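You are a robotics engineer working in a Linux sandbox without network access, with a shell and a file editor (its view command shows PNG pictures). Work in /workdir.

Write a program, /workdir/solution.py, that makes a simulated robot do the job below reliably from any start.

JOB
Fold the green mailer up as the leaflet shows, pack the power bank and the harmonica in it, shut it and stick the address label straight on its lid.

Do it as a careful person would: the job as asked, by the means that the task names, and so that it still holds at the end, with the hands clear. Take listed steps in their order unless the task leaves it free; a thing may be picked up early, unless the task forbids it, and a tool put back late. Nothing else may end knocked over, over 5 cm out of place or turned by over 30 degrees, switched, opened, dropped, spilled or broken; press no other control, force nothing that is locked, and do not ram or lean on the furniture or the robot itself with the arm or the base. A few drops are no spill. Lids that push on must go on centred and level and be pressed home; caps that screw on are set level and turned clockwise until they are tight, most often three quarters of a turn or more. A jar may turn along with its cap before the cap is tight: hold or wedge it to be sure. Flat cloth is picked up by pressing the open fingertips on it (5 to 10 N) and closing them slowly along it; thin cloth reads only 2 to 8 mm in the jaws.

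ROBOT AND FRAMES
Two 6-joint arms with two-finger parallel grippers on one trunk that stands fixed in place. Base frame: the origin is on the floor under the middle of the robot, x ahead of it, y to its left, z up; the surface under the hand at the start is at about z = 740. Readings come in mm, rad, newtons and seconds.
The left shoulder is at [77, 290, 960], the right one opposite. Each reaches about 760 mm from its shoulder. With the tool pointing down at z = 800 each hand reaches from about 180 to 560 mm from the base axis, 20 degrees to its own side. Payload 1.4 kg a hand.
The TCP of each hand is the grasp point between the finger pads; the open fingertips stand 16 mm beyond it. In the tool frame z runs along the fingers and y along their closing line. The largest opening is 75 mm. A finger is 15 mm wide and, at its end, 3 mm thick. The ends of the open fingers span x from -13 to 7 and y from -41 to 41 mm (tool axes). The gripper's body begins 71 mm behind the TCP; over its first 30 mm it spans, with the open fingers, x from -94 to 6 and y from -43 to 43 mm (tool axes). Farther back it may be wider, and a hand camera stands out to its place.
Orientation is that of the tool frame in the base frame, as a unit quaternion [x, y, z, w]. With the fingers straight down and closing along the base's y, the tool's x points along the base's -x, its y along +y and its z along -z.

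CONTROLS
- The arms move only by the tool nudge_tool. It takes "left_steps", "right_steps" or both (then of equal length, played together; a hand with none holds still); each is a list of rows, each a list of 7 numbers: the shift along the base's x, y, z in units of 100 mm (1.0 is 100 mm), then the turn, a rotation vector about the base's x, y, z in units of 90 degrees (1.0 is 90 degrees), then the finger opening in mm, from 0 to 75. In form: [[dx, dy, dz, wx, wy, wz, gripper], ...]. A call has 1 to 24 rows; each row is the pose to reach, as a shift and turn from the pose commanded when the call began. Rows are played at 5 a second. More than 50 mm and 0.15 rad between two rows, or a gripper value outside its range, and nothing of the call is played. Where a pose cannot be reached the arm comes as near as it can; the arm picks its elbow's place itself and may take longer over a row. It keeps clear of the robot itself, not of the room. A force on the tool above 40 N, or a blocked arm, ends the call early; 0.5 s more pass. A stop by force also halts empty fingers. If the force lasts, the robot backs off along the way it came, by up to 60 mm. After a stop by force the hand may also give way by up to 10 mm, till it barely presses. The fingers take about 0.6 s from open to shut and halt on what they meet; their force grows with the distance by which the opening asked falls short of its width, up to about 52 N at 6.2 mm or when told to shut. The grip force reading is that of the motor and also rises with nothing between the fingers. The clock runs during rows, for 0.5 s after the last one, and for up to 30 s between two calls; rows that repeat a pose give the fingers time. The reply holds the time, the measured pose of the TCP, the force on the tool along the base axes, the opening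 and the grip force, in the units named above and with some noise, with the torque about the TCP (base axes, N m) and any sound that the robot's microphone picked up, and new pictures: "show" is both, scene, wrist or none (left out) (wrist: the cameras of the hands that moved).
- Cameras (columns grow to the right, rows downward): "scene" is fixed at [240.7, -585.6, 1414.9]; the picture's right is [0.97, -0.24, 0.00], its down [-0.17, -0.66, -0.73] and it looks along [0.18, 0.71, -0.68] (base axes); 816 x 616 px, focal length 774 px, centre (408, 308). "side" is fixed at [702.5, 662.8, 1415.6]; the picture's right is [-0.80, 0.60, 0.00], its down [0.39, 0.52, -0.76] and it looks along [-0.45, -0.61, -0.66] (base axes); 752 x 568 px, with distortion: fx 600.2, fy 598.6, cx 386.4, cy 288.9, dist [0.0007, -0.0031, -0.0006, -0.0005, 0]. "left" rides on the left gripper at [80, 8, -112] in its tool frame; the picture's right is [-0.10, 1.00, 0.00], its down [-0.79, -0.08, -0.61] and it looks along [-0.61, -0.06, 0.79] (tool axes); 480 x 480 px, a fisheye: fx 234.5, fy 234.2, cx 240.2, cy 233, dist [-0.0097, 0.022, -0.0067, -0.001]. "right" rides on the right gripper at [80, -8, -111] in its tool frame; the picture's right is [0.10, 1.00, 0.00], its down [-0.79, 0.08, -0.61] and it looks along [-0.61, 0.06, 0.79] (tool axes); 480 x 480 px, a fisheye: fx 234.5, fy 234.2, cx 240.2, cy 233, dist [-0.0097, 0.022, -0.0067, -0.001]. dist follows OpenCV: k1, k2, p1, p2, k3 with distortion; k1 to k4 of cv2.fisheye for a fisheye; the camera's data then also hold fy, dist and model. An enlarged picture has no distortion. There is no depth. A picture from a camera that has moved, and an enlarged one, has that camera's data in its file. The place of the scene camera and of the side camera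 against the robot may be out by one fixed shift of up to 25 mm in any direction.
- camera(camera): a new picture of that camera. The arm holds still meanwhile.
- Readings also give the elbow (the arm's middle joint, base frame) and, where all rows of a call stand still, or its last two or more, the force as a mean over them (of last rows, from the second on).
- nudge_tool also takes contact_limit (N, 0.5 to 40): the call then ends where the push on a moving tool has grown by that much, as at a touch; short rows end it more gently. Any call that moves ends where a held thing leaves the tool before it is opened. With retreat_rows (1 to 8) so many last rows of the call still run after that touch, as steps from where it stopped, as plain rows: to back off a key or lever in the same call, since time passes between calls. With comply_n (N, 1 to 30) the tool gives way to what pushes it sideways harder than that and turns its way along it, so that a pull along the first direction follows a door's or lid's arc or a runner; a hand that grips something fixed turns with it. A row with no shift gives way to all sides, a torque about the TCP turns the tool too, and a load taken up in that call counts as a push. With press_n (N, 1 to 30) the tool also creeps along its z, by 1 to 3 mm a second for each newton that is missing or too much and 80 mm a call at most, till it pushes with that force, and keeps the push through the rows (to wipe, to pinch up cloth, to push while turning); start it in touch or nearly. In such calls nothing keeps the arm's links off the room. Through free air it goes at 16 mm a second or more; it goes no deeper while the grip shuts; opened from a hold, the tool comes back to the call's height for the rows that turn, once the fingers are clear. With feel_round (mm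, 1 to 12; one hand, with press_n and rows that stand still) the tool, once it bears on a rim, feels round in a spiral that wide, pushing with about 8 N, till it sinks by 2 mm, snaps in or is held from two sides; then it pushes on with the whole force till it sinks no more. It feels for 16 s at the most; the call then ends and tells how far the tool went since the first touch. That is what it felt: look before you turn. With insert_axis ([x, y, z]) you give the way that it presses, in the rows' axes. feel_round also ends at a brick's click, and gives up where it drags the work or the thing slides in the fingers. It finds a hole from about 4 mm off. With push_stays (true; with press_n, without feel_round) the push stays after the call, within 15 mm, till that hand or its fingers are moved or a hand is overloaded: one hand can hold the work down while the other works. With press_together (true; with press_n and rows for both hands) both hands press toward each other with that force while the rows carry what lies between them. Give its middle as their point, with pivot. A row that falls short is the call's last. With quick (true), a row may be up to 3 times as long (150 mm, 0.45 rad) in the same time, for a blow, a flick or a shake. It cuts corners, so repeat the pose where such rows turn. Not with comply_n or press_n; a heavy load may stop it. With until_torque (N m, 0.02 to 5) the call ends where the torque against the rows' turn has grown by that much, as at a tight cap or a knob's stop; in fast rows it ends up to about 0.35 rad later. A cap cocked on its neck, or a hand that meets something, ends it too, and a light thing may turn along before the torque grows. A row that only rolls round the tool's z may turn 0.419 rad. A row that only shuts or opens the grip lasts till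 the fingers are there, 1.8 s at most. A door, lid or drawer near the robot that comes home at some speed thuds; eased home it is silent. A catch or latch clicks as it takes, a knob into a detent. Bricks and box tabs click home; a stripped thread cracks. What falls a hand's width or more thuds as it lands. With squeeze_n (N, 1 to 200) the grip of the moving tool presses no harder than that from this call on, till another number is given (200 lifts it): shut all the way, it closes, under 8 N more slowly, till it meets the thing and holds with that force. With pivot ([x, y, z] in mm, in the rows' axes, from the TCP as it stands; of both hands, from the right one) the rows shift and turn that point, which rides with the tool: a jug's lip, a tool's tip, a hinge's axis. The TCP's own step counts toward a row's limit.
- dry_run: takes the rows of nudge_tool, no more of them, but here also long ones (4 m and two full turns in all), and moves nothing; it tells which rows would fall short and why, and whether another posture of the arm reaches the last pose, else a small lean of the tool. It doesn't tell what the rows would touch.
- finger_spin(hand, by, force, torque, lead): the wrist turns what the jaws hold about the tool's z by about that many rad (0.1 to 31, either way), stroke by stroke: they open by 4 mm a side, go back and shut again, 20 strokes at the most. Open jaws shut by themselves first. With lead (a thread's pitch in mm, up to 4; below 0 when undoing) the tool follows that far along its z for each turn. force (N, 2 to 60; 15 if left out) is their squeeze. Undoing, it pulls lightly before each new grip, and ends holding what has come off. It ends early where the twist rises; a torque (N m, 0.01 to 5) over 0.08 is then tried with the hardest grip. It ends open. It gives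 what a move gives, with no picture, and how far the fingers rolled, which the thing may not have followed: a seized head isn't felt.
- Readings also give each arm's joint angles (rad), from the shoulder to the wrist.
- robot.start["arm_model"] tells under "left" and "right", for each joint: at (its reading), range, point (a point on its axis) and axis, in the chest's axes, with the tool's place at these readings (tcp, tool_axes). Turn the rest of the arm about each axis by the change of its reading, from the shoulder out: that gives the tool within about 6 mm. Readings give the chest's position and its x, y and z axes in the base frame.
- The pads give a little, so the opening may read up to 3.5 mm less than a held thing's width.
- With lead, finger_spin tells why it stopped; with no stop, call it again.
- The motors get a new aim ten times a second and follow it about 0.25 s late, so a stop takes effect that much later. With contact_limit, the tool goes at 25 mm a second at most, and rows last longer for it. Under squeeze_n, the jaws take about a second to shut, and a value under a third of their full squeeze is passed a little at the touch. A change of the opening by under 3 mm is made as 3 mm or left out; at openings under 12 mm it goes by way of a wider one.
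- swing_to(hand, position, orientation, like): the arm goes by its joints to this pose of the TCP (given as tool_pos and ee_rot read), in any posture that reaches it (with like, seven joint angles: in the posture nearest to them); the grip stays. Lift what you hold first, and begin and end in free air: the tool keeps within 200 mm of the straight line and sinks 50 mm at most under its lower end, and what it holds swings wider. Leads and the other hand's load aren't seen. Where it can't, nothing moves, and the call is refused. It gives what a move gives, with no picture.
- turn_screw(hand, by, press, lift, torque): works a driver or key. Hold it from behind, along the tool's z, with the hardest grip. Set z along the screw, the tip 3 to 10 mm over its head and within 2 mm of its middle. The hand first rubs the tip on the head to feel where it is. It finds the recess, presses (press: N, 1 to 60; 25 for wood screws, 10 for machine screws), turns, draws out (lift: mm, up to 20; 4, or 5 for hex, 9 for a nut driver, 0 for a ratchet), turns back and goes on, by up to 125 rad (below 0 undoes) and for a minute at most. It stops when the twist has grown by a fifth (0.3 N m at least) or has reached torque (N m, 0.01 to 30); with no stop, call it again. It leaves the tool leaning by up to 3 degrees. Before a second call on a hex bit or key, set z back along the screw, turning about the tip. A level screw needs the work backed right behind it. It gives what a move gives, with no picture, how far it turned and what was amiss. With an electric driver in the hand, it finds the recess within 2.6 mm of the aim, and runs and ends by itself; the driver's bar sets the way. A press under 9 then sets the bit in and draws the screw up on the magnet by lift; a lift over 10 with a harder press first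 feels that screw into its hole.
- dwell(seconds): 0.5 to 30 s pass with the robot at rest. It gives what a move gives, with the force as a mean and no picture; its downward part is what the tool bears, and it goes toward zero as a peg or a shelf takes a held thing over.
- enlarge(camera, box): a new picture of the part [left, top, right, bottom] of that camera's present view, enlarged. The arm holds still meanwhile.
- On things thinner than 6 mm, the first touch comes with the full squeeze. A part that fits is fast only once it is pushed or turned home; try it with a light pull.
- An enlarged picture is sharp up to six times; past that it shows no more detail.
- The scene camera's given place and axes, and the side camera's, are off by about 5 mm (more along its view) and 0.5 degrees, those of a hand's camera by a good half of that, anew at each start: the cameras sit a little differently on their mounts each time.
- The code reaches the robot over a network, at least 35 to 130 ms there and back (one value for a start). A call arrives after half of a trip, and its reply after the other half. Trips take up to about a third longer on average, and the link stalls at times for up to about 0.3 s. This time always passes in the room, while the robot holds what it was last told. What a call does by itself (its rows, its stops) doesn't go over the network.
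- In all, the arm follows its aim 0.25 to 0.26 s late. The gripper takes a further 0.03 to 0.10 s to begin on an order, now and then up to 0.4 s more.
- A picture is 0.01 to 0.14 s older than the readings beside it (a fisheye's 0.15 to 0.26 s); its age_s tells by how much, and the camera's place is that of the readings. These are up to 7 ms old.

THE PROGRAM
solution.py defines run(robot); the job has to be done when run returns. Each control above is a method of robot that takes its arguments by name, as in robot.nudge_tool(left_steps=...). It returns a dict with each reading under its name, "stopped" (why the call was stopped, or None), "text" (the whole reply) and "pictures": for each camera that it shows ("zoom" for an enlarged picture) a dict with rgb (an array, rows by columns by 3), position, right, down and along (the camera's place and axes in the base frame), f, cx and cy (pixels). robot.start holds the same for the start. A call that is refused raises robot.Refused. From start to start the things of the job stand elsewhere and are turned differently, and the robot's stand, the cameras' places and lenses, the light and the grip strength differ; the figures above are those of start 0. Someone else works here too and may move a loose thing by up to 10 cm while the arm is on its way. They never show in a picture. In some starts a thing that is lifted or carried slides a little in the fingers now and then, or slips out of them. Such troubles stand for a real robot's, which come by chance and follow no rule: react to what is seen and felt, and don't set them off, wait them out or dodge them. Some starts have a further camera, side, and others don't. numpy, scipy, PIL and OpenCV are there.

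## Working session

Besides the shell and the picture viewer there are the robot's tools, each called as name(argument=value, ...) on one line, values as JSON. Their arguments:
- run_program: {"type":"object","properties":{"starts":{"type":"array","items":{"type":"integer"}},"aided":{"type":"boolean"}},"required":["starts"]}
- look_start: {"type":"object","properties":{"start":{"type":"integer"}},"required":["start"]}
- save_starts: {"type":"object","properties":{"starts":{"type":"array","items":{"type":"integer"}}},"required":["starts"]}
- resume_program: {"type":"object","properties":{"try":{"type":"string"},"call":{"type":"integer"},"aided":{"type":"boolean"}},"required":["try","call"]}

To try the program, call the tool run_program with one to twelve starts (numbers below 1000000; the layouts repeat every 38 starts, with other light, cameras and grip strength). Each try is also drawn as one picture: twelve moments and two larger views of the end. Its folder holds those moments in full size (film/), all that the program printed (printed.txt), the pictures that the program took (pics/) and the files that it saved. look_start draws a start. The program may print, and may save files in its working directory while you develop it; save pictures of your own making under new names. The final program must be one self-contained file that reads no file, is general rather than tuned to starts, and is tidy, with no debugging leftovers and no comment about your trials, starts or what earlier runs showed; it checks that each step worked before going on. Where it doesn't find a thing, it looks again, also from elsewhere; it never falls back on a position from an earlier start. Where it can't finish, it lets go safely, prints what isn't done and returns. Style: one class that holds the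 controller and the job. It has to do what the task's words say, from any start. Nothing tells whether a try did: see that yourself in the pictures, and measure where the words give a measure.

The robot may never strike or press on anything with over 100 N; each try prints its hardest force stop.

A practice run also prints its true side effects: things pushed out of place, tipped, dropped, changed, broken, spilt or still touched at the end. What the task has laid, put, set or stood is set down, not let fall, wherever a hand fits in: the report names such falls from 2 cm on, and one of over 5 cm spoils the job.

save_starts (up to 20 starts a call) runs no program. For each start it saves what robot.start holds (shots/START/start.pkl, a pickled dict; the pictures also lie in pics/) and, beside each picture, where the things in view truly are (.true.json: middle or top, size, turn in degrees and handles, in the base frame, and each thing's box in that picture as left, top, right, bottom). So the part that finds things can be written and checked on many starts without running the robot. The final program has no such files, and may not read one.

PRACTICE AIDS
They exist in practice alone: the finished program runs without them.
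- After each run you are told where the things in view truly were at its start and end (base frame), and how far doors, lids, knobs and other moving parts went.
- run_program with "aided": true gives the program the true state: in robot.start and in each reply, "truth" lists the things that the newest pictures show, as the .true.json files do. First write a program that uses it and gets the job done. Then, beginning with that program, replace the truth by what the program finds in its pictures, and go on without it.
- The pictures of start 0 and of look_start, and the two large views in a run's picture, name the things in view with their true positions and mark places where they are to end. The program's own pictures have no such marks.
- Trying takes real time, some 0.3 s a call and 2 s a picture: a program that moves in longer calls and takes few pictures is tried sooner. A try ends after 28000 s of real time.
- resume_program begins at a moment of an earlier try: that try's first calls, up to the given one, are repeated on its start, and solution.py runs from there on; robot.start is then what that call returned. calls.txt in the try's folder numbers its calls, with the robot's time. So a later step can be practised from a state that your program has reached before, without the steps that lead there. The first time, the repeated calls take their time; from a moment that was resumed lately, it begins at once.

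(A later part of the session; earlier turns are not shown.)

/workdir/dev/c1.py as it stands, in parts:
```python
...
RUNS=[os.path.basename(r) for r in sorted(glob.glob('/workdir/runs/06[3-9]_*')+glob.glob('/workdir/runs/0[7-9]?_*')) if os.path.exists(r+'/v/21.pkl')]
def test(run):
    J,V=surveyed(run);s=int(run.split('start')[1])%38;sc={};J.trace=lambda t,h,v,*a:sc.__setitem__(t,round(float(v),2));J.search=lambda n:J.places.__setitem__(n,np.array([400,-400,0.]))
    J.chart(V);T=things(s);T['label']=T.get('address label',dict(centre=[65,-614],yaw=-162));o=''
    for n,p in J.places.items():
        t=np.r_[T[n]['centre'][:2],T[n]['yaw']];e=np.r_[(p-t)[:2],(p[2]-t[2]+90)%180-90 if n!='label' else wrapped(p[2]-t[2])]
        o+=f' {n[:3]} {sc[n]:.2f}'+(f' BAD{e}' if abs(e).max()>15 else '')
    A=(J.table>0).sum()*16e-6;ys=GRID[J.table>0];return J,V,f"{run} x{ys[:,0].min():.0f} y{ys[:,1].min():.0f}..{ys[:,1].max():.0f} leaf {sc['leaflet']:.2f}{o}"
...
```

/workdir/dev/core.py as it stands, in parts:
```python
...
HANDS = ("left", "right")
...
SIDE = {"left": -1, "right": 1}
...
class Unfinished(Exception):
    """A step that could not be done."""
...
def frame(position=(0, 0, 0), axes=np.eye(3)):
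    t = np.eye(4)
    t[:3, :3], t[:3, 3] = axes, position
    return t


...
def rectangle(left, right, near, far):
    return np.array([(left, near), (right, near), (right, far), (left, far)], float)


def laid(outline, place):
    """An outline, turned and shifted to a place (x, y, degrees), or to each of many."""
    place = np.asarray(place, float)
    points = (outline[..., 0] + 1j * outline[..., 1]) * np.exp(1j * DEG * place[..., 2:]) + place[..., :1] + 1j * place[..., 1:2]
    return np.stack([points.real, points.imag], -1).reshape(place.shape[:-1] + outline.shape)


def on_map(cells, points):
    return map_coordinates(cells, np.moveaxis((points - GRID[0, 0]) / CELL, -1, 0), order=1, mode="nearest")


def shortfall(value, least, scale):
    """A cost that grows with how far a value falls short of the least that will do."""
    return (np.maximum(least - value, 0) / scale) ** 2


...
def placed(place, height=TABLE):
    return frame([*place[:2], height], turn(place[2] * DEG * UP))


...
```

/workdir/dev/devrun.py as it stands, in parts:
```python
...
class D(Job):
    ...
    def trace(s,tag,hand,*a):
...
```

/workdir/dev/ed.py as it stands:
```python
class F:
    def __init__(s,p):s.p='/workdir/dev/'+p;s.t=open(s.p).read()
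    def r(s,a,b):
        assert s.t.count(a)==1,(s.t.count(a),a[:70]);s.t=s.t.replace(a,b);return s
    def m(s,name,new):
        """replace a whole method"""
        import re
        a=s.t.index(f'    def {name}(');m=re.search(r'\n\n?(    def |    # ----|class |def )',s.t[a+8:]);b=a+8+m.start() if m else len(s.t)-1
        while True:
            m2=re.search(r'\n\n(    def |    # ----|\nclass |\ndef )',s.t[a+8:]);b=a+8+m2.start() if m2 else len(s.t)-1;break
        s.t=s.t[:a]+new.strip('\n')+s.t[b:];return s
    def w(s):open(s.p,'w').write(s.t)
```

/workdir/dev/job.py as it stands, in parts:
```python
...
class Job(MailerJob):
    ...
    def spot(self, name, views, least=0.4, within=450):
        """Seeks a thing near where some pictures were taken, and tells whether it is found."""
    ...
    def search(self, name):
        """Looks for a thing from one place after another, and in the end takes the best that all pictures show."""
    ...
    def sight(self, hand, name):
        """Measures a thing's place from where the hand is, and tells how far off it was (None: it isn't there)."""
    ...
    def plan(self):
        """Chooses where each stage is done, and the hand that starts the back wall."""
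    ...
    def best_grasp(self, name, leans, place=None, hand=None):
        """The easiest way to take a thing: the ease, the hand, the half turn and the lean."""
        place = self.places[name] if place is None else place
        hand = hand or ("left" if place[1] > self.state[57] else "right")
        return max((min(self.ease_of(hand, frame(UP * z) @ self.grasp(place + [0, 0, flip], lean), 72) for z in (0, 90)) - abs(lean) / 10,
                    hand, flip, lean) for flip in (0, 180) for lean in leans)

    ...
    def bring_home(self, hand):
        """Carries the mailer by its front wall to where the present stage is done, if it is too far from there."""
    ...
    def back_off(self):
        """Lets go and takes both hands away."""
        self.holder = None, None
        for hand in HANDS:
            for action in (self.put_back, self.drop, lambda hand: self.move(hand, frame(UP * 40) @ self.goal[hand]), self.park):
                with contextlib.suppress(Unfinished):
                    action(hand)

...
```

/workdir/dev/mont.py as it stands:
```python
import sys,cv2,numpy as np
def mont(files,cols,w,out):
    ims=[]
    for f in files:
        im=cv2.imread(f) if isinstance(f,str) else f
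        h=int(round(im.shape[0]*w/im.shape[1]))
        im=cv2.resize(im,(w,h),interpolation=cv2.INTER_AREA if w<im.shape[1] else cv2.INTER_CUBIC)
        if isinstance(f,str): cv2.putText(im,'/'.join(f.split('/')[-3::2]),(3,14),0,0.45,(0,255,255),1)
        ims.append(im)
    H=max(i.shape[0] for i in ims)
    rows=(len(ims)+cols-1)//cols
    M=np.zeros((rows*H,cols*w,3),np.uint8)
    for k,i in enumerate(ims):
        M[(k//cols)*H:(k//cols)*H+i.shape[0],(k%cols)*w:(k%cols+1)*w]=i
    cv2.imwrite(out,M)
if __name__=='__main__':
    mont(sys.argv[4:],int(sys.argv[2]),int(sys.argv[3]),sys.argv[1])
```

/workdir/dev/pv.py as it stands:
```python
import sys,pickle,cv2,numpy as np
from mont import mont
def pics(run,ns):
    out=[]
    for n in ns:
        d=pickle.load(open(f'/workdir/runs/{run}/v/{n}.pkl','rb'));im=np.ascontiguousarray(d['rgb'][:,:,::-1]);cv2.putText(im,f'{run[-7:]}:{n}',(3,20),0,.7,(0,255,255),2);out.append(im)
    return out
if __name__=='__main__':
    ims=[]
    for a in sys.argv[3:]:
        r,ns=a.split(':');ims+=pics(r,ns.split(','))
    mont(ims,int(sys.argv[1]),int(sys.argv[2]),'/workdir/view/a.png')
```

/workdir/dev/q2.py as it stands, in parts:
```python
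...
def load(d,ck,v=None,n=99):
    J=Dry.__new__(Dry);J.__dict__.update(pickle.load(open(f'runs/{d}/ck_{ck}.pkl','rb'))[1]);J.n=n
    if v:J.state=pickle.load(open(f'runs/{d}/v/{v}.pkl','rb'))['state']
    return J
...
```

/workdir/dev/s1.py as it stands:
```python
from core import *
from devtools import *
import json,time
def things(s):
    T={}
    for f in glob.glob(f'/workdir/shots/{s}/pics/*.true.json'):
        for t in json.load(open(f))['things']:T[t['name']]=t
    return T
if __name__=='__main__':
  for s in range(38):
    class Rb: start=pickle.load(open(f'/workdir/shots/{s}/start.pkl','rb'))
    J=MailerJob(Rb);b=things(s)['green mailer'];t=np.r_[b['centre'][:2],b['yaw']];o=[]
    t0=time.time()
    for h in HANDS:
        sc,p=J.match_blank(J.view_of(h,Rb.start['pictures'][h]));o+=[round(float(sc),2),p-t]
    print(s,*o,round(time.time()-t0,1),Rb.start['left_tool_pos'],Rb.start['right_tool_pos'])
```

```bash
cd /workdir/runs; L=076_start246/log.txt; grep -v '^    ' $L | head -120 | cut -c1-170; echo ......; tail -42 $L | cut -c1-170
```

```text
  blank True err [-5.6 -3.3 -0.5]
  blank False err [-5.6 -3.3 -0.5]
  blank False err [-5.6 -3.3 -0.5]
  blank False err [-5.6 -3.3 -0.5]
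  blank True err [-0.4  0.2 -0.6]
  blank False err [-0.4  0.2 -0.6]
  blank True err [ 5.1 -1.8  0.4]
  blank True err [ 5.7 -1.6  0.3]
#22 t48 leaflet 0.86 [ 568.0 -296.0 -128.0]
#22 t48 label 0.22 [  64.0 -644.0  -90.0]
#24 t54 label 0.32 [ 448.0 -444.0 -180.0]
#26 t58 label 0.29 [ 420.0 -772.0  -50.0]
#28 t62 label 0.86 [  68.0 -616.0 -165.0]
#29 t66 power bank 0.78 [452.0  80.0  78.0]
#29 t66 harmonica 0.9 [312.0  40.0  48.0]
#29 t66 plan left [ 400.0  -10.0 -102.0] [ 345.0 -100.0  -93.0] [405.0 -50.0 -90.0] [405.0 -50.0 -90.0] [400.0 -60.0 -90.0]
#29 t66 route (120, 180) -145.83 0 4.13
#29 t66 free power bank 18.26 3.33
#32 t76 power bank 0.42 [-1.2 -1.1 -1.5 -0.8  1.8  1.2  1.6  1.4] -3.59
  sight power bank 16.1 [ 7.4 16.4  0.2]
#34 t78 power bank 0.19 [-1.5 -0.9 -1.3 -1.0  1.8  1.8  1.9  1.7] -4.03
  sight power bank 9.5 [11.2 25.1  0.6]
#38 t83 power bank 0.53 [-1.0 -1.1 -1.1 -1.1  1.6  1.0  1.6  1.1] -3.71
  sight power bank 12.3 [ 7.8 13.2  0.2]
#40 t86 power bank 0.18 [-1.8 -0.8 -1.5 -1.0  1.8  2.0  1.9  1.9] -4.91
  sight power bank 13.1 [11.4 25.9  0.5]
#44 t90 power bank 0.51 [-0.8 -1.0 -0.9 -1.0  1.5  1.0  1.5  1.0] -2.53
  sight power bank 12.1 [ 8.6 14.2  0.4]
#49 t96 power bank 0.18 [-1.8 -1.0 -1.8 -1.0  2.1  2.1  2.1  2.0] -5.55
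  sight power bank 12.0 [12.1 25.6  0.4]
#53 t101 power bank 0.49 [-0.8 -1.1 -0.7 -1.3  1.6  1.2  1.7  1.1] -2.4
  sight power bank 11.7 [ 8.7 14.4  0.2]
#55 t103 power bank 0.19 [-1.5 -0.9 -0.8 -1.7  1.7  2.0  2.0  1.7] -4.55
  sight power bank 11.8 [11.7 25.9  0.2]
#59 t108 power bank 0.49 [-0.7 -0.9 -1.2 -0.4  1.6  0.8  1.4  1.1] -1.5
  sight power bank 11.1 [ 9.5 15.0  0.6]
#61 t110 power bank 0.19 [-1.6 -1.0 -0.8 -1.8  1.8  2.1  2.2  1.7] -4.56
  sight power bank 11.2 [11.9 25.9  0.2]
#65 t115 power bank 0.52 [-0.8 -1.0 -0.8 -1.0  1.5  0.9  1.5  0.9] -2.62
  sight power bank 12.2 [ 8.6 14.1  0.3]
#67 t117 power bank 0.18 [-1.7 -0.8 -1.4 -1.1  1.9  1.9  2.0  1.8] -4.34
  sight power bank 11.8 [11.6 25.6  0.4]
#71 t122 power bank 0.51 [-0.8 -0.9 -1.2 -0.5  1.6  0.8  1.4  1.0] -2.17
  sight power bank 12.2 [ 8.5 13.8  0.6]
#73 t124 power bank 0.18 [-1.6 -1.0 -1.6 -0.9  2.0  1.9  2.0  1.9] -4.5
  sight power bank 12.6 [11.6 25.9  0.6]
#77 t129 power bank 0.49 [-0.9 -1.0 -1.1 -0.8  1.6  0.9  1.5  1.0] -2.54
  sight power bank 11.3 [ 8.7 15.0  0.5]
#79 t132 power bank 0.18 [-1.7 -0.8 -1.6 -0.9  1.9  1.9  1.9  1.8] -4.34
  sight power bank 11.2 [11.6 25.8  0.5]
#80 t134 TROUBLE the power bank cannot be taken
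  blank True err [ 5.3 -1.7  0.3]
  blank False err [ 5.3 -1.7  0.3]
  blank False err [ 5.3 -1.7  0.3]
  blank False err [ 5.3 -1.7  0.3]
  blank True err [ 5.3 -1.8  0.3]
  blank False err [ 5.3 -1.8  0.3]
  blank True err [ 5.2 -1.9  0.3]
  blank True err [ 5.5 -1.9  0.4]
#112 t198 leaflet 0.85 [ 568.0 -296.0 -128.0]
#112 t198 label 0.27 [  64.0 -644.0  -75.0]
#114 t206 label 0.34 [ 448.0 -448.0 -175.0]
#116 t210 label 0.26 [ 440.0 -760.0  -50.0]
#118 t214 label 0.87 [  68.0 -616.0 -165.0]
#119 t218 power bank 0.77 [452.0  80.0  78.0]
#119 t218 harmonica 0.9 [312.0  40.0  48.0]
#119 t218 plan left [ 400.0  -10.0 -102.0] [355.0 -80.0 -96.0] [405.0 -50.0 -90.0] [405.0 -50.0 -90.0] [400.0 -60.0 -90.0]
#119 t218 route (120, 180) -148.89 0 4.23
#119 t218 free power bank 24.64 3.33
#122 t228 power bank 0.4 [-0.7 -1.2  0.5 -2.3  1.2  1.5  1.7  0.9] -2.25
  sight power bank 15.8 [ 7.5 15.6 -1.0]
#126 t232 power bank 0.19 [-1.7 -0.7 -1.5 -0.9  1.8  1.9  1.8  1.8] -4.11
  sight power bank 12.8 [12.7 27.1  0.6]
#130 t236 power bank 0.52 [-0.8 -0.9 -1.1 -0.6  1.7  0.9  1.5  1.0] -2.08
  sight power bank 13.8 [ 8.2 14.1  0.4]
#135 t242 power bank 0.18 [-1.7 -0.8 -1.1 -1.3  1.7  2.0  1.9  1.8] -4.29
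  sight power bank 12.2 [12.1 25.6  0.2]
#139 t247 power bank 0.51 [-0.9 -0.9 -1.2 -0.6  1.7  1.0  1.5  1.1] -1.95
  sight power bank 11.4 [ 9.1 14.6  0.7]
#141 t249 power bank 0.18 [-1.6 -0.8 -1.7 -0.7  2.0  1.9  1.9  2.0] -3.7
  sight power bank 12.0 [12.3 26.2  0.7]
#145 t254 power bank 0.5 [-0.8 -0.9 -1.0 -0.7  1.6  1.0  1.5  1.1] -1.75
  sight power bank 12.4 [ 9.3 14.1  0.4]
#147 t256 power bank 0.18 [-1.7 -0.8 -1.8 -0.7  2.1  1.9  2.0  2.0] -3.95
  sight power bank 13.4 [12.4 27.2  0.7]
#151 t261 power bank 0.51 [-0.8 -0.9 -1.0 -0.7  1.6  0.9  1.5  1.0] -1.87
  sight power bank 12.7 [ 8.9 15.0  0.5]
#153 t264 power bank 0.18 [-1.6 -0.8 -1.2 -1.2  1.8  1.9  2.0  1.7] -3.7
  sight power bank 11.1 [11.9 25.7  0.4]
#157 t268 power bank 0.5 [-0.9 -1.1 -0.9 -1.1  1.7  1.1  1.7  1.1] -2.42
  sight power bank 10.9 [ 9.2 15.1  0.3]
#161 t273 power bank 0.18 [-1.5 -0.8 -1.0 -1.4  1.7  2.0  1.9  1.8] -3.42
  sight power bank 13.6 [13.3 28.0  0.5]
#165 t278 power bank 0.51 [-0.7 -0.9 -0.9 -0.7  1.5  0.9  1.5  1.0] -1.74
  sight power bank 14.2 [ 9.3 14.5  0.6]
#167 t280 power bank 0.19 [-1.4 -0.9 -0.6 -1.7  1.7  1.9  2.0  1.5] -3.62
  sight power bank 11.5 [11.9 25.6  0.1]
#171 t285 power bank 0.47 [-0.8 -0.9 -1.0 -0.7  1.6  0.9  1.5  1.0] -1.75
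  sight power bank 9.0 [10.5 16.7  0.6]
#173 t287 power bank 0.19 [-1.6 -0.8 -1.1 -1.2  1.8  1.9  2.0  1.7] -3.41
  sight power bank 8.6 [11.5 25.2  0.3]
#174 t289 TROUBLE the power bank cannot be taken
  blank True err [ 5.6 -2.0  0.4]
  blank False err [ 5.6 -2.0  0.4]
  blank False err [ 5.6 -2.0  0.4]
  blank False err [ 5.6 -2.0  0.4]
  blank True err [ 5.7 -2.1  0.4]
  blank False err [ 5.7 -2.1  0.4]
  blank True err [ 5.6 -2.1  0.4]
  blank True err [ 5.8 -2.1  0.4]
#206 t354 leaflet 0.85 [ 568.0 -296.0 -128.0]
#206 t354 label 0.27 [  64.0 -644.0  -75.0]
#208 t361 label 0.33 [ 448.0 -448.0 -175.0]
#210 t365 label 0.28 [ 436.0 -760.0  -50.0]
#212 t370 label 0.87 [  68.0 -616.0 -165.0]
#213 t373 power bank 0.76 [448.0  80.0  78.0]
#213 t373 harmonica 0.89 [312.0  40.0  48.0]
#213 t373 plan left [ 400.0  -10.0 -102.0] [ 345.0 -100.0  -93.0] [405.0 -50.0 -90.0] [405.0 -50.0 -90.0] [400.0 -60.0 -90.0]
#213 t373 route (120, 180) -145.93 0 4.14
#213 t373 free power bank 18.27 3.32
......
#1000 both 67 err [ 2.1 -0.1 -5.7] {tuck:111,lid:72,Rwing:95,Lwing:93} box(-2, -7, 0, 0)
#1001 held err [ 1.2  0.0 -4.2] {tuck:111,lid:72,Rwing:95,Lwing:93} box(-2, -7, 0, 0)
#1002 tuck left err [0.1 4.8 1.7] {lid:79,tuck:99,Lwing:93,Rwing:95} box(-5, -10, 1, 0)
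     80 -10.04 3 err [  8.7  -9.7 -10.0] {lid:86,tuck:93,Rwing:95,Lwing:93} box(-9, -15, 3, 0)
     92 2.64 1.19 err [ 4.1 -1.0  2.6] {lid:91,tuck:89,Rwing:95,Lwing:93} box(-9, -15, 3, 0)
     92 2.67 1.67 err [ 3.9 -0.9  2.7] {lid:91,tuck:89,Rwing:95,Lwing:93} box(-9, -15, 3, 0)
     92 2.56 2.15 err [ 3.9 -0.9  2.6] {lid:91,tuck:89,Rwing:95,Lwing:93} box(-9, -15, 3, 0)
     92 2.55 2.61 err [ 4.0 -0.9  2.5] {lid:91,tuck:89,Rwing:95,Lwing:93} box(-9, -15, 3, 0)
     92 2.44 3.07 err [ 4.0 -0.9  2.4] {lid:91,tuck:89,Rwing:95,Lwing:93} box(-9, -15, 3, 0)
#1008 lid down err [ 4.0 -0.9  2.4] {lid:91,tuck:89,Rwing:95,Lwing:93} box(-9, -15, 3, 0)
#1010 lid down err [ 3.3 -0.1  2.6] {lid:92,tuck:88,Rwing:95,Lwing:93} box(-9, -14, 3, 0)
#1012 lid free err [ 1.5 -0.0  0.3] {Lwing:93,Rwing:95,lid:99} box(-9, -14, 3, 0)
#1016 see [399.1 -37.5 -86.6] moved [-9.5  7.4  2.2] {lid:86,tuck:93,Rwing:96,Lwing:89} 0.65 [107, 92] ERR [ 5.1 -1.5 -0.2] TRUE{'lid': 99}
#1016 t1807 STEP stick the label on
#1016 t1807 label grip 62 0
#1018 t1814 label 0.85 [1.2 1.0 1.2 0.9 1.4 1.5 1.5 1.4] 0.02
  sight label 4.5 [ 0.4 -4.7 -0.5]
#1020 t1818 label 0.7 [1.2 1.1 1.2 1.1 2.1 2.2 2.1 2.2] 0.03
  sight label 3.0 [ 2.7 -6.7 -0.2]
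#1027 at label err [0.9 0.1 0.4] {Lwing:93,lid:92,tuck:88} box(-2, -5, 1, 0)
#1028 t1828 NOTE stopped in row 6 (right hand): the force on the tool passed its limit at 44 N (the readings are from after the stop); the commande
#1028 t1828 TROUBLE a hand met something
#1042 see [399.6 -37.7 -86.5] moved [ 0.5 -0.2  0.1] {lid:86,tuck:94,Rwing:96,Lwing:89} 0.63 [113, 79] ERR None 
#1042 t1850 STEP stick the label on
#1042 t1850 label grip 62 0
#1044 t1857 label 0.16 [   8.0 -384.0 -140.0]
  sight label None None
#1046 t1863 label 0.13 [ 436.0 -412.0  155.0]
#1048 t1866 label 0.47 [ 448.0 -692.0  -40.0]
#1049 t1869 TROUBLE the right hand cannot reach [ 403.0 -704.0  898.0]
#1063 see [399.8 -37.6 -86.5] moved [ 0.2  0.1 -0.0] {lid:86,tuck:95,Rwing:97,Lwing:88} 0.63 [119, 79] ERR None 
#1063 t1890 STEP stick the label on
#1063 t1890 label grip 38 0
#1065 t1896 label 0.24 [ 468.0 -728.0  -25.0]
  sight label None None
#1067 t1901 label 0.15 [ 436.0 -412.0  155.0]
#1069 t1905 label 0.32 [ 488.0 -672.0    5.0]
#1071 t1908 label 0.39 [ 580.0 -600.0 -105.0]
#1073 t1911 label 0.4 [ 464.0 -728.0  -40.0]
#1074 t1915 TROUBLE the right hand cannot reach [ 397.0 -718.0  889.0]
#1088 see [399.6 -37.6 -86.6] moved [-0.2  0.0 -0.0] {lid:86,tuck:95,Rwing:97,Lwing:88} 0.64 [105, 91] ERR None 
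END 1098 1952.4
```

View /workdir/runs/076_start246/film.png

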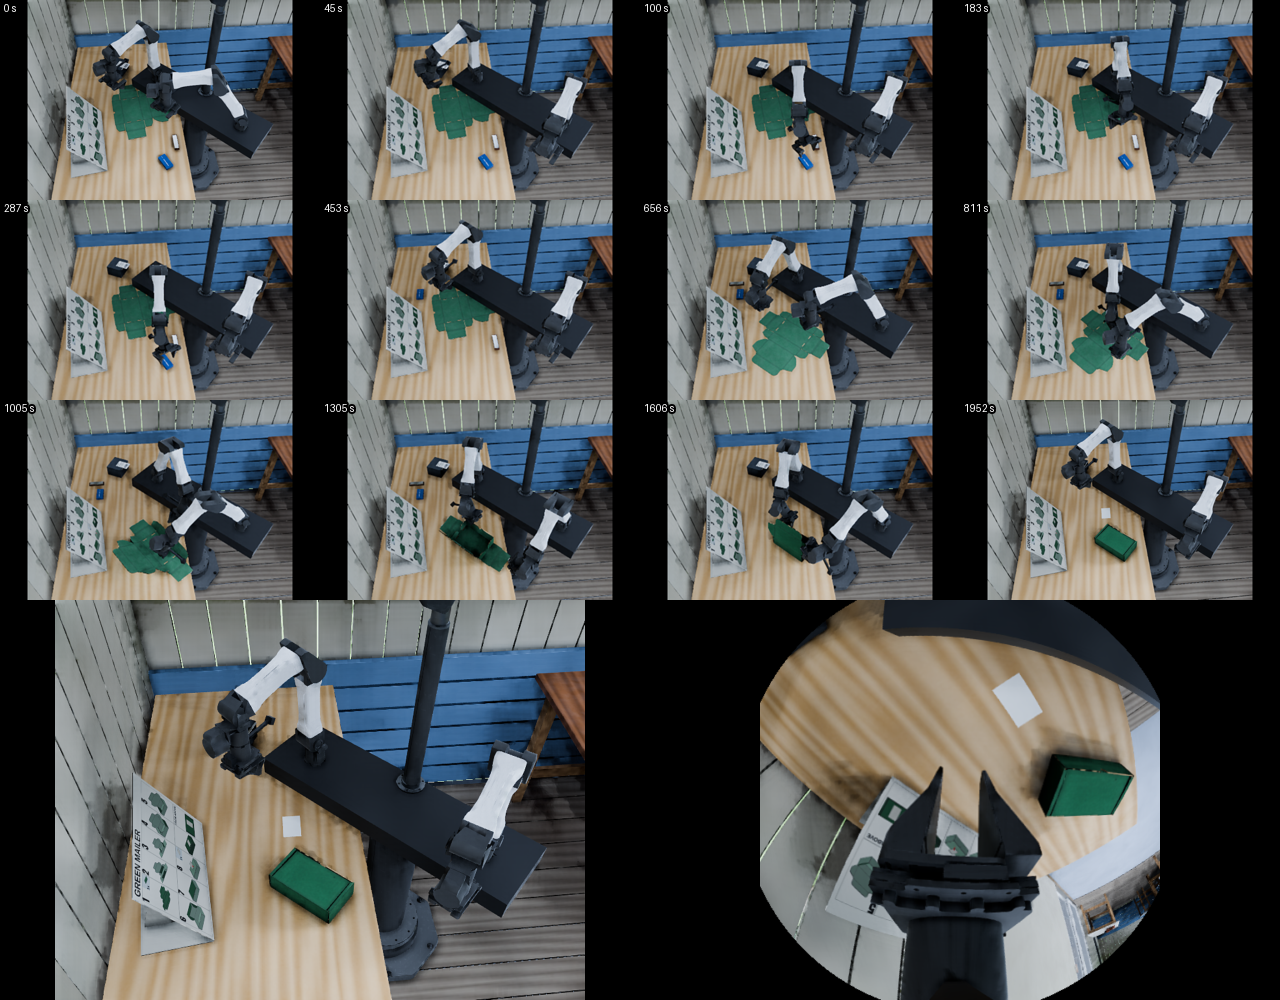

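```bash
cd /workdir/runs; grep 'NOTE' 076_start246/log.txt | cut -c1-700; sed -n 1016,1032p 076_start246/calls.txt | cut -c1-200; ls -la --time-style=full-iso 076_start246/log.txt 076_start208/log.txt 076_start246/v/3.pkl 076_start208/v/3.pkl 2>&1 | cut -c20-; grep -h 'label grip' 06[6-9]*/log.txt 07*/log.txt | awk '{print $5,$6}' | sort | uniq -c; grep -h -B3 'at label' 072*/log.txt | grep 'sight' | awk 'NR%1==0' | tail -14 | tr '\n' ';'; echo; grep -v '^    ' 076_start246/log.txt | sed -n '121,400p' | grep -E 'aside|stroke|blank \[|gripped|laid|STEP|TROUBLE|sight' | cut -c1-110 | tail -64 | head -52; cd ../dev; python pv.py 3 440 076_start246:1018,1020,1044
```

```text
#636 t1156 NOTE right hand out of reach, approached as far as the arm can: row 1 (row 1: the arm would meet the robot's body; short by 6.0 mm and 
#749 t1351 NOTE stopped in row 2 (left hand): the held thing left the tool; the commanded pose is now the measured one
#1028 t1828 NOTE stopped in row 6 (right hand): the force on the tool passed its limit at 44 N (the readings are from after the stop); the commande
1016 1807.3 s camera
1017 1814.5 s nudge_tool
1018 1814.6 s camera
1019 1818.2 s nudge_tool
1020 1818.3 s camera
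1021 1820.2 s nudge_tool
1022 1821.2 s nudge_tool
1023 1822.2 s nudge_tool
1024 1823.2 s nudge_tool
1025 1824.8 s nudge_tool
1026 1825.8 s nudge_tool
1027 1826.8 s nudge_tool
1028 1828.5 s nudge_tool
1029 1829.9 s nudge_tool
1030 1831.1 s nudge_tool
1031 1832.9 s nudge_tool
1032 1834.2 s nudge_tool
076_start246/v/3.pkl': No such file or directory
076_start208/v/3.pkl': No such file or directory
agent 18559 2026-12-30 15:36:29.281228733 +0000 076_start208/log.txt
agent 44223 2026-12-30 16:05:32.628603281 +0000 076_start246/log.txt
      1 38 0
      3 38 1
      1 44 0
     14 50 0
      7 50 1
      2 56 0
      2 62 0
  sight label 5.3 [7.0 0.7 0.0];  sight label 6.1 [-0.2 -1.8  0.2];  sight label 2.7 [ 2.1 -0.4  0.2];  sight label 7.2 [ 0.1 -2.0  0.4];  sight label 3.8 [ 3.8 -1.5  0.5];  sight label 3.4 [-1.3 -1.0 -0.5];  sight label 2.0 [ 0.6 -1.0  0.1];  sight label None [ 5.0 -7.0  3.0];  sight label 5.5 [ 1.1 -8.3 -0.7];  sight label 2.8 [ 3.6 -7.0 -0.7];  sight label 8.5 [16.6 -0.8  0.6];  sight label 5.1 [21.5  0.6  0.8];  sight label 2.4 [ 3.0 -0.0 -0.0];  sight label 4.9 [ 7.9 -0.2 -0.2];
#257 t434 aside power bank [ 340.0 -576.0   45.0]
#261 laid 45.4 err [ 1.1 -1.3  5.5] {} box(-2, 6, 0, 0)
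  sight power bank 1.9 [10.4  1.9  0.8]
  sight harmonica 4.7 [4.4 0.5 1.5]
  sight harmonica 5.8 [ 0.6 -3.5 -0.1]
#274 gripped 27.4 err [7.4 0.4 7.0] {} box(-2, 6, 0, 0)
#274 t468 aside harmonica [ 276.0 -672.0  135.0]
#278 laid 27.4 err [0.6 1.7 3.5] {} box(-2, 6, 0, 0)
  sight harmonica 8.0 [ 6.0 -6.3 -0.1]
#282 t488 stroke [ 410.5 -138.2   20.0] [120  90] [-120  -90] 1.83
#302 t526 blank [ 390.3 -166.8   25.6]
#304 t534 stroke [ 350.6 -147.1  -42.2] [-60 150] [  75 -105] 0.01
#324 t573 blank [ 383.5 -162.3  -14.3]
#326 t580 stroke [ 329.2 -110.9  -82.0] [-135   60] [135 -60] 0.0
#346 t618 blank [ 338.7 -116.6  -70.4]
#348 t625 stroke [ 345.0 -100.0  -93.0] [-150  -30] [150  30] 0.0
#367 t656 blank [ 343.3 -101.5  -85.6]
#369 t663 stroke [ 345.0 -100.0  -93.0] [-135  -60] [135  60] 0.0
#388 t692 blank [ 341.5 -100.5  -88.5]
#418 t758 stroke [ 345.0 -100.0  -93.0] [-135  -75] [135  75] 0.0
#435 t784 blank [ 343.7 -100.3  -90.9]
#441 t796 STEP lift the back wall
#473 t852 STEP lift the back wall
#501 t898 STEP raise the back wall
#514 t922 STEP raise the front wall
#545 t992 STEP crease the front wall
#567 t1035 STEP crease the back wall
#601 t1093 STEP turn the right back ear in
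#633 t1149 STEP turn the right front ear in
#653 t1182 STEP turn the left back ear in
#686 t1240 STEP turn the left front ear in
#705 t1273 STEP flatten the left wing
#717 t1297 STEP raise the left side
#731 t1323 STEP latch the left side
#776 t1397 STEP raise the right side
#790 t1422 STEP latch the right side
#830 t1486 STEP pack the power bank
  sight power bank 10.6 [ 1.8 -4.2  0.4]
  sight power bank 9.4 [9.0 1.7 1.7]
  sight power bank 9.6 [ 1.6 -4.3  0.3]
  sight power bank 8.0 [ 8.2 -0.1  2.2]
  sight power bank 5.9 [ 3.7 -2.4 -1.0]
  sight power bank 5.0 [ 7.8  0.5 -0.7]
#849 gripped 45.4 err [1.1 0.6 0.1] {Lwing:-2,lid:-2} box(-2, -6, 0, 0)
#856 laid 45.4 err [ 2.1 -4.3  0.4] {lid:-2,Lwing:-2} box(-2, -6, 0, 0)
#864 t1538 STEP pack the harmonica
  sight harmonica 5.7 [ 0.3 -6.7 -0.5]
  sight harmonica 0.6 [ 0.8 -6.6 -0.8]
#873 gripped 27.4 err [9.1 4.3 8.1] {Lwing:-2,lid:-2} box(-2, -7, 0, 0)
#880 laid 27.4 err [ 3.0 -4.8 -1.3] {lid:-2,Rwing:-2} box(-2, -7, 0, 0)
#888 t1579 STEP fold the left wing
#912 t1624 STEP fold the right wing
```

View /workdir/view/a.png

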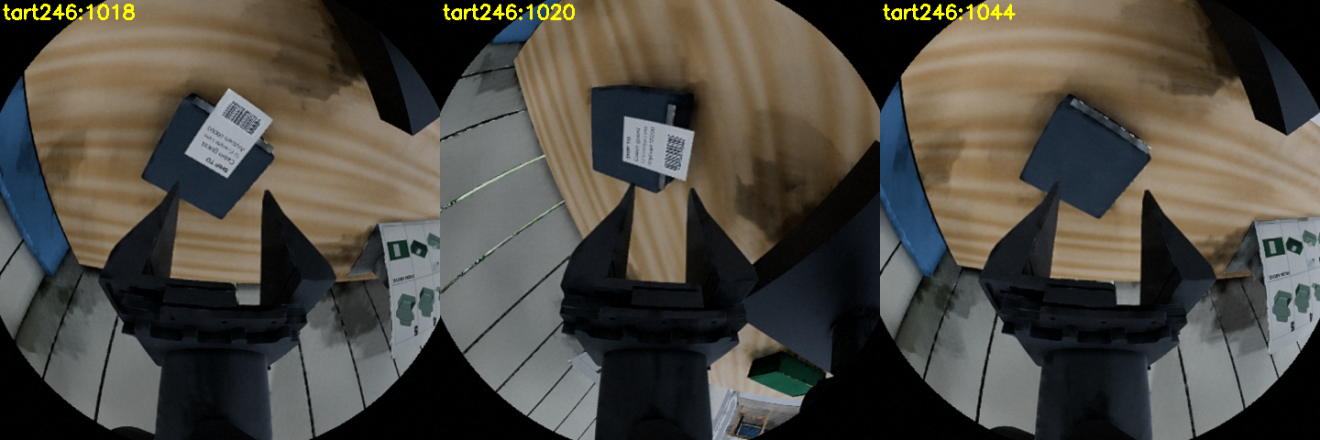

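```bash
cd /workdir/dev; export OMP_NUM_THREADS=1 OPENBLAS_NUM_THREADS=1; cat > p10.py <<'E'
from c1 import *
from multiprocessing import Pool
def f(r):
    J,V,t=test(r);J.trace=lambda *a:0
    if 'feeder' not in J.obstacles:J.places['label']=np.array([65.,-614,-162]);J.obstacles['feeder']=(placed(J.places['label'])@frame([0,29,30]),np.array([68,78,53.0]))
    J.plan();return r,t,J.first,{k:v for k,v in J.sites.items()}
with Pool(2) as p:R=p.map(f,RUNS)
pickle.dump(R,open(sys.argv[1],'wb'))
import re
print('label',sorted(float(re.search(r'lab ([\d.-]+)',r[1])[1]) for r in R)[:14]);print([r[1] for r in R if 'BAD' in r[1]])
if len(sys.argv)>2:
    for a,b in zip(pickle.load(open(sys.argv[2],'rb')),R):
        d={k:(a[3][k].astype(int).tolist(),b[3][k].astype(int).tolist()) for k in a[3] if abs((a[3][k]-b[3][k])*[1,1,4]).max()>11}
        if d or a[2]!=b[2]:print(a[0],a[2][0],b[2][0],str(d).replace(' ',''))
E
time python p10.py /tmp/plan0.pkl
python - <<'E'
from ed import F
j=F('job.py')
j.r('''        cost += shortfall(on_map(self.table, laid(rectangle(-215, 215, -60, 60), places)).min(1), 10, 8)
''','''        borne = np.vstack([rectangle(-110, 110, -60, 60), rectangle(-205, 205, -15, 15)])
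        cost += shortfall(on_map(self.table, laid(borne, places)).min(1), 10, 8)
        for key in HANDS if stage == "walls" else ():
            ear = laid(np.array([160.0 * SIDE[key], 114]), places) - self.model[key]["point"][0, :2]
            cost += shortfall(-np.linalg.norm(ear, axis=1), -500, 10)
''')
j.r('''            for height, tolerance in ((110, 25), (45, 7)):
''','''            for height, tolerance in ((110, 25), (45, 7))[close:]:
''')
j.r('''        for _ in range(8):
            ease, hand, flip, lean = self.best_grasp(name, leans, hand=wanted)''','''        close = False
        for _ in range(8):
            ease, hand, flip, lean = self.best_grasp(name, leans, hand=wanted)''')
j.w()
E
python p10.py /tmp/plan1.pkl /tmp/plan0.pkl | tail -n +3; sed -n '/^    def fetch/,/^    def lay/p' job.py
```

```text
label [0.2, 0.2, 0.22, 0.63, 0.64, 0.64, 0.65, 0.65, 0.66, 0.66, 0.67, 0.7, 0.72, 0.72]
['066_start103 x256 y-644..736 leaf 0.76 lab 0.66 pow 0.72 har 0.70 BAD[-18.0  -5.0  -2.0]', '066_start79 x240 y-788..580 leaf 0.84 lab 0.82 BAD[ 21.0 -10.0   4.0] pow 0.87 har 0.82', '066_start82 x120 y-736..632 leaf 0.86 lab 0.86 pow 0.84 BAD[-17.0  -1.0  -3.0] har 0.83', '066_start86 x164 y-692..684 leaf 0.76 lab 0.92 pow 0.89 BAD[-21.0  -1.0   4.0] har 0.88 BAD[-19.0  -4.0  -2.0]', '066_start95 x272 y-688..696 leaf 0.73 lab 0.64 pow 0.84 har 0.53 BAD[-17.0  -3.0   1.0]', '067_start131 x212 y-688..688 leaf 0.69 lab 0.74 pow 0.83 har 0.82 BAD[-16.0   5.0  -4.0]', '067_start132 x-60 y-880..360 leaf 0.81 lab 0.20 BAD[335.0 214.0 162.0] pow 0.88 har 0.88', '067_start142 x312 y-736..644 leaf 0.78 lab 0.65 BAD[ 29.0 -10.0  -3.0] pow 0.84 har 0.73', '067_start144 x228 y-848..528 leaf 0.71 lab 0.78 BAD[  6.0 -16.0   3.0] pow 0.87 har 0.87', '067_start149 x212 y-736..652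 leaf 0.79 lab 0.84 pow 0.76 har 0.59 BAD[-20.0   1.0  12.0]', '072_start154 x176 y-736..644 leaf 0.83 lab 0.82 BAD[19.0  0.0 -4.0] pow 0.88 har 0.89', '072_start158 x120 y-736..632 leaf 0.83 lab 0.86 pow 0.79 BAD[-17.0  -1.0  -9.0] har 0.81', '072_start162 x164 y-692..684 leaf 0.81 lab 0.91 pow 0.88 BAD[-21.0  -1.0   4.0] har 0.90 BAD[-19.0  -4.0   4.0]', '072_start171 x272 y-688..688 leaf 0.72 lab 0.63 pow 0.79 har 0.61 BAD[-21.0  -3.0   7.0]', '072_start178 x228 y-692..696 leaf 0.79 lab 0.83 BAD[24.0 -5.0  1.0] pow 0.81 BAD[19.0  3.0 -4.0] har 0.89', '076_start208 x-60 y-880..356 leaf 0.86 lab 0.20 BAD[335.0 214.0 162.0] pow 0.81 har 0.86', '076_start246 x-60 y-880..368 leaf 0.85 lab 0.22 BAD[335.0 214.0 162.0] pow 0.78 har 0.88']
063_start0 l l {'walls':([400,110,-87],[390,120,-93])}
063_start26 l l {'walls':([420,140,-90],[380,150,-96])}
064_start64 l l {'walls':([400,140,-87],[380,150,-96])}
066_start108 l l {'walls':([400,70,-87],[400,80,-93])}
066_start84 l l {'walls':([400,70,-87],[400,80,-90])}
066_start86 l l {'walls':([400,90,-90],[400,90,-93])}
066_start95 l l {'walls':([400,100,-87],[390,110,-93])}
067_start130 l l {'walls':([390,120,-81],[370,130,-90])}
067_start132 l l {'walls':([400,0,-102],[400,30,-99]),'back':([425,-10,-93],[365,-40,-90]),'left':([405,-50,-90],[395,-10,-90]),'right':([405,-40,-93],[395,-10,-90]),'lid':([400,-60,-90],[390,-10,-90])}
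067_start138 l l {'walls':([410,70,-90],[400,80,-93])}
067_start150 l l {'walls':([400,90,-90],[400,90,-93])}
072_start152 l l {'walls':([400,120,-87],[380,130,-93])}
072_start160 l l {'walls':([400,70,-87],[400,80,-90])}
072_start162 l l {'walls':([400,90,-90],[400,90,-93])}
072_start163 l l {'walls':([410,110,-87],[400,110,-93])}
072_start171 l l {'walls':([400,100,-87],[390,90,-93])}
072_start178 l l {'walls':([400,140,-90],[390,150,-96])}
076_start208 l l {'walls':([400,-10,-102],[400,20,-99]),'back':([425,-40,-90],[365,-50,-90]),'left':([415,-60,-90],[405,-20,-90]),'right':([405,-60,-93],[405,-20,-90]),'lid':([400,-70,-90],[400,-20,-90])}
076_start246 l l {'walls':([410,10,-102],[400,20,-96]),'back':([355,-70,-99],[365,-40,-90]),'left':([405,-50,-90],[395,-10,-90]),'right':([405,-50,-90],[395,-10,-90]),'lid':([400,-60,-90],[390,-10,-90])}
    def fetch(self, name, leans, wanted=None):
        """Takes a thing off the table. Returns the hand that holds it and that hand's lean."""
        close = False
        for _ in range(8):
            ease, hand, flip, lean = self.best_grasp(name, leans, hand=wanted)
            if ease > 0 and wanted:
                self.park(OTHER[hand])
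            elif self.draw_in(name, leans):
                continue
            else:
                _, hand, flip, lean = self.best_grasp(name, leans)
            heading, opening = self.places[name][2] + flip, min(WIDTH[name] + 32, 75)
            for height, tolerance in ((110, 25), (45, 7))[close:]:
                pose = self.grasp([*self.places[name][:2], heading + wrapped(2 * (self.places[name][2] - heading)) / 2], lean)
                self.move(hand, frame(UP * height) @ pose, opening=opening, step=height / 4, rest=2)
                self.settle(hand, height / 20)
                off = self.sight(hand, name)
                if off is None or off > tolerance:
                    break
            else:
                pose = self.grasp([*self.places[name][:2], heading + wrapped(2 * (self.places[name][2] - heading)) / 2], lean, TABLE + min(self.rise, 0))
                self.move(hand, frame(UP * 8) @ pose, step=12)
                self.settle(hand, 2)
                self.move(hand, pose, step=2.5, push=-UP)
                self.play({hand: [(pose, width, -UP) for width in (WIDTH[name] + 8, WIDTH[name], 0, 0, 0)]}, False)
                self.carried[hand] = name, pose
                self.move(hand, frame(UP * 15) @ pose, step=8, push=2 * UP)
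                self.trace("gripped", hand, self.reply[f"{hand}_opening"])
                if self.holds(hand, name):
                    return hand, lean
                self.move(hand, frame(UP * 3) @ pose, step=8, free=False)
                self.move(hand, self.goal[hand], opening=opening, rest=2, free=False)
                del self.carried[hand]
            self.move(hand, frame(UP * 110) @ pose, rest=2)
            if off is None and self.sight(hand, name) is None:
                self.search(name)
        raise Unfinished(f"the {name} cannot be taken")

    def lay(self, hand, name, pose):
real	3m14.391s
user	5m45.123s
sys	0m6.608s
```

```bash
cd /workdir/dev; export OMP_NUM_THREADS=1 OPENBLAS_NUM_THREADS=1; python - <<'E'
from ed import F
j=F('job.py')
j.r('''        for key in HANDS if stage == "walls" else ():
            ear = laid(np.array([160.0 * SIDE[key], 114]), places) - self.model[key]["point"][0, :2]
            cost += shortfall(-np.linalg.norm(ear, axis=1), -500, 10)
''','')
j.r("        close = False\n","")
j.r("            for height, tolerance in ((110, 25), (45, 7))[close:]:\n","            for height in (110, 45, 45, 45):\n")
j.r('''                if off is None or off > tolerance:
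                    break
            else:
''','''                if off is None or off > 25 or off < 7 and height < 110:
                    break
            if off is not None and off < 7:
''')
j.r("def spot(self, name, views, least=0.4, within=450):","def spot(self, name, views, doubt=0.0, within=450):")
j.r('''        self.trace(name, None, score, place)
        if score > least:
''','''        self.trace(name, None, score, place)
        least = (0.52 if name == "label" else 0.4) - doubt
        if score > least:
''')
j.r("self.spot(name, views, 0.24)","self.spot(name, views, 0.16)").r("self.spot(name, [view], 0.28, 300)","self.spot(name, [view], 0.12, 300)")
j.r('''        if self.sight(hand, "label") is None:
            self.search("label")
''','''        unseen = self.sight(hand, "label") is None
        if unseen:
            self.search("label")
''')
j.r('''        self.sight(hand, "label")
        feeder''','''        if self.sight(hand, "label") is None and unseen:
            raise Unfinished("the label is not on its feeder")
        feeder''')
j.r('''    def bring_home(self, hand):''','''    def bring_home(self, hand, slack=32):''').r("* [1, 1, 4]) > 32:","* [1, 1, 4]) > slack:")
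j.r('''        for again in range(3):
            if done():''','''        slack = 32
        for again in range(3):
            if done():''')
j.r('''self.bring_home(holder[0] or "left")''','''self.bring_home(holder[0] or "left", slack)''')
j.r('''                print(f"Backing off: {trouble}.")
                self.back_off()
''','''                print(f"Backing off: {trouble}.")
                self.back_off()
                slack = 12
''')
j.w()
E
grep -n 'self.spot(' job.py | cut -c1-120; sed -n '/^    def carry/,/^$/p;/^    def drop/,/^$/p' job.py; sed -n '70,140p' devrun.py | grep -n -A32 '^def go'; ls ../runs/076_start246/ck_10*
```

```text
264:            if not self.spot(name, views):
296:                    found = self.spot(name, views[-1:])
300:        if not self.spot(name, views, 0.16):
307:        if not found and self.spot(name, [view], 0.12, 300):
    def drop(self, hand):
        """Opens the fingers where they are and draws them back."""
        self.ease(hand)
        self.move(hand, self.goal[hand], opening=np.clip(self.reply[f"{hand}_opening"] + 12, 30, 75), rest=2, free=False, squeeze_n=200)
        self.move(hand, self.goal[hand] @ frame([0, 0, -60]), step=12)

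    def carry(self, place, height):
        """Lifts the mailer by its front wall and takes it to a place."""
        hand = self.holder[0]
        self.ease(hand, frame(UP * height) @ self.front_grip(hand, 89), step=8)
        self.state[BOX_AT] = place
        self.move(hand, frame(UP * height) @ self.front_grip(hand, 89), step=10, free=False)
        self.trace("box up", hand)

8:def go(robot,mode='sync',stop=None,ck=None,then=None):
9-    if ck:J=restore(D,robot,ck)
10-    else:J=D(robot);dev(J)
11-    J.mode,J.stop=mode,stop
12-    try:
13-        if then:then(J)
14-        else:J.run()
15-    except SystemExit:print('stopped at',stop)
16-    except Exception:J.log(traceback.format_exc());print(traceback.format_exc()[-300:])
17-    J.save();J.log('END',J.robot.n,J.reply['t'])
../runs/076_start246/ck_1016.pkl
../runs/076_start246/ck_1042.pkl
../runs/076_start246/ck_1063.pkl
../runs/076_start246/ck_1098.pkl
```

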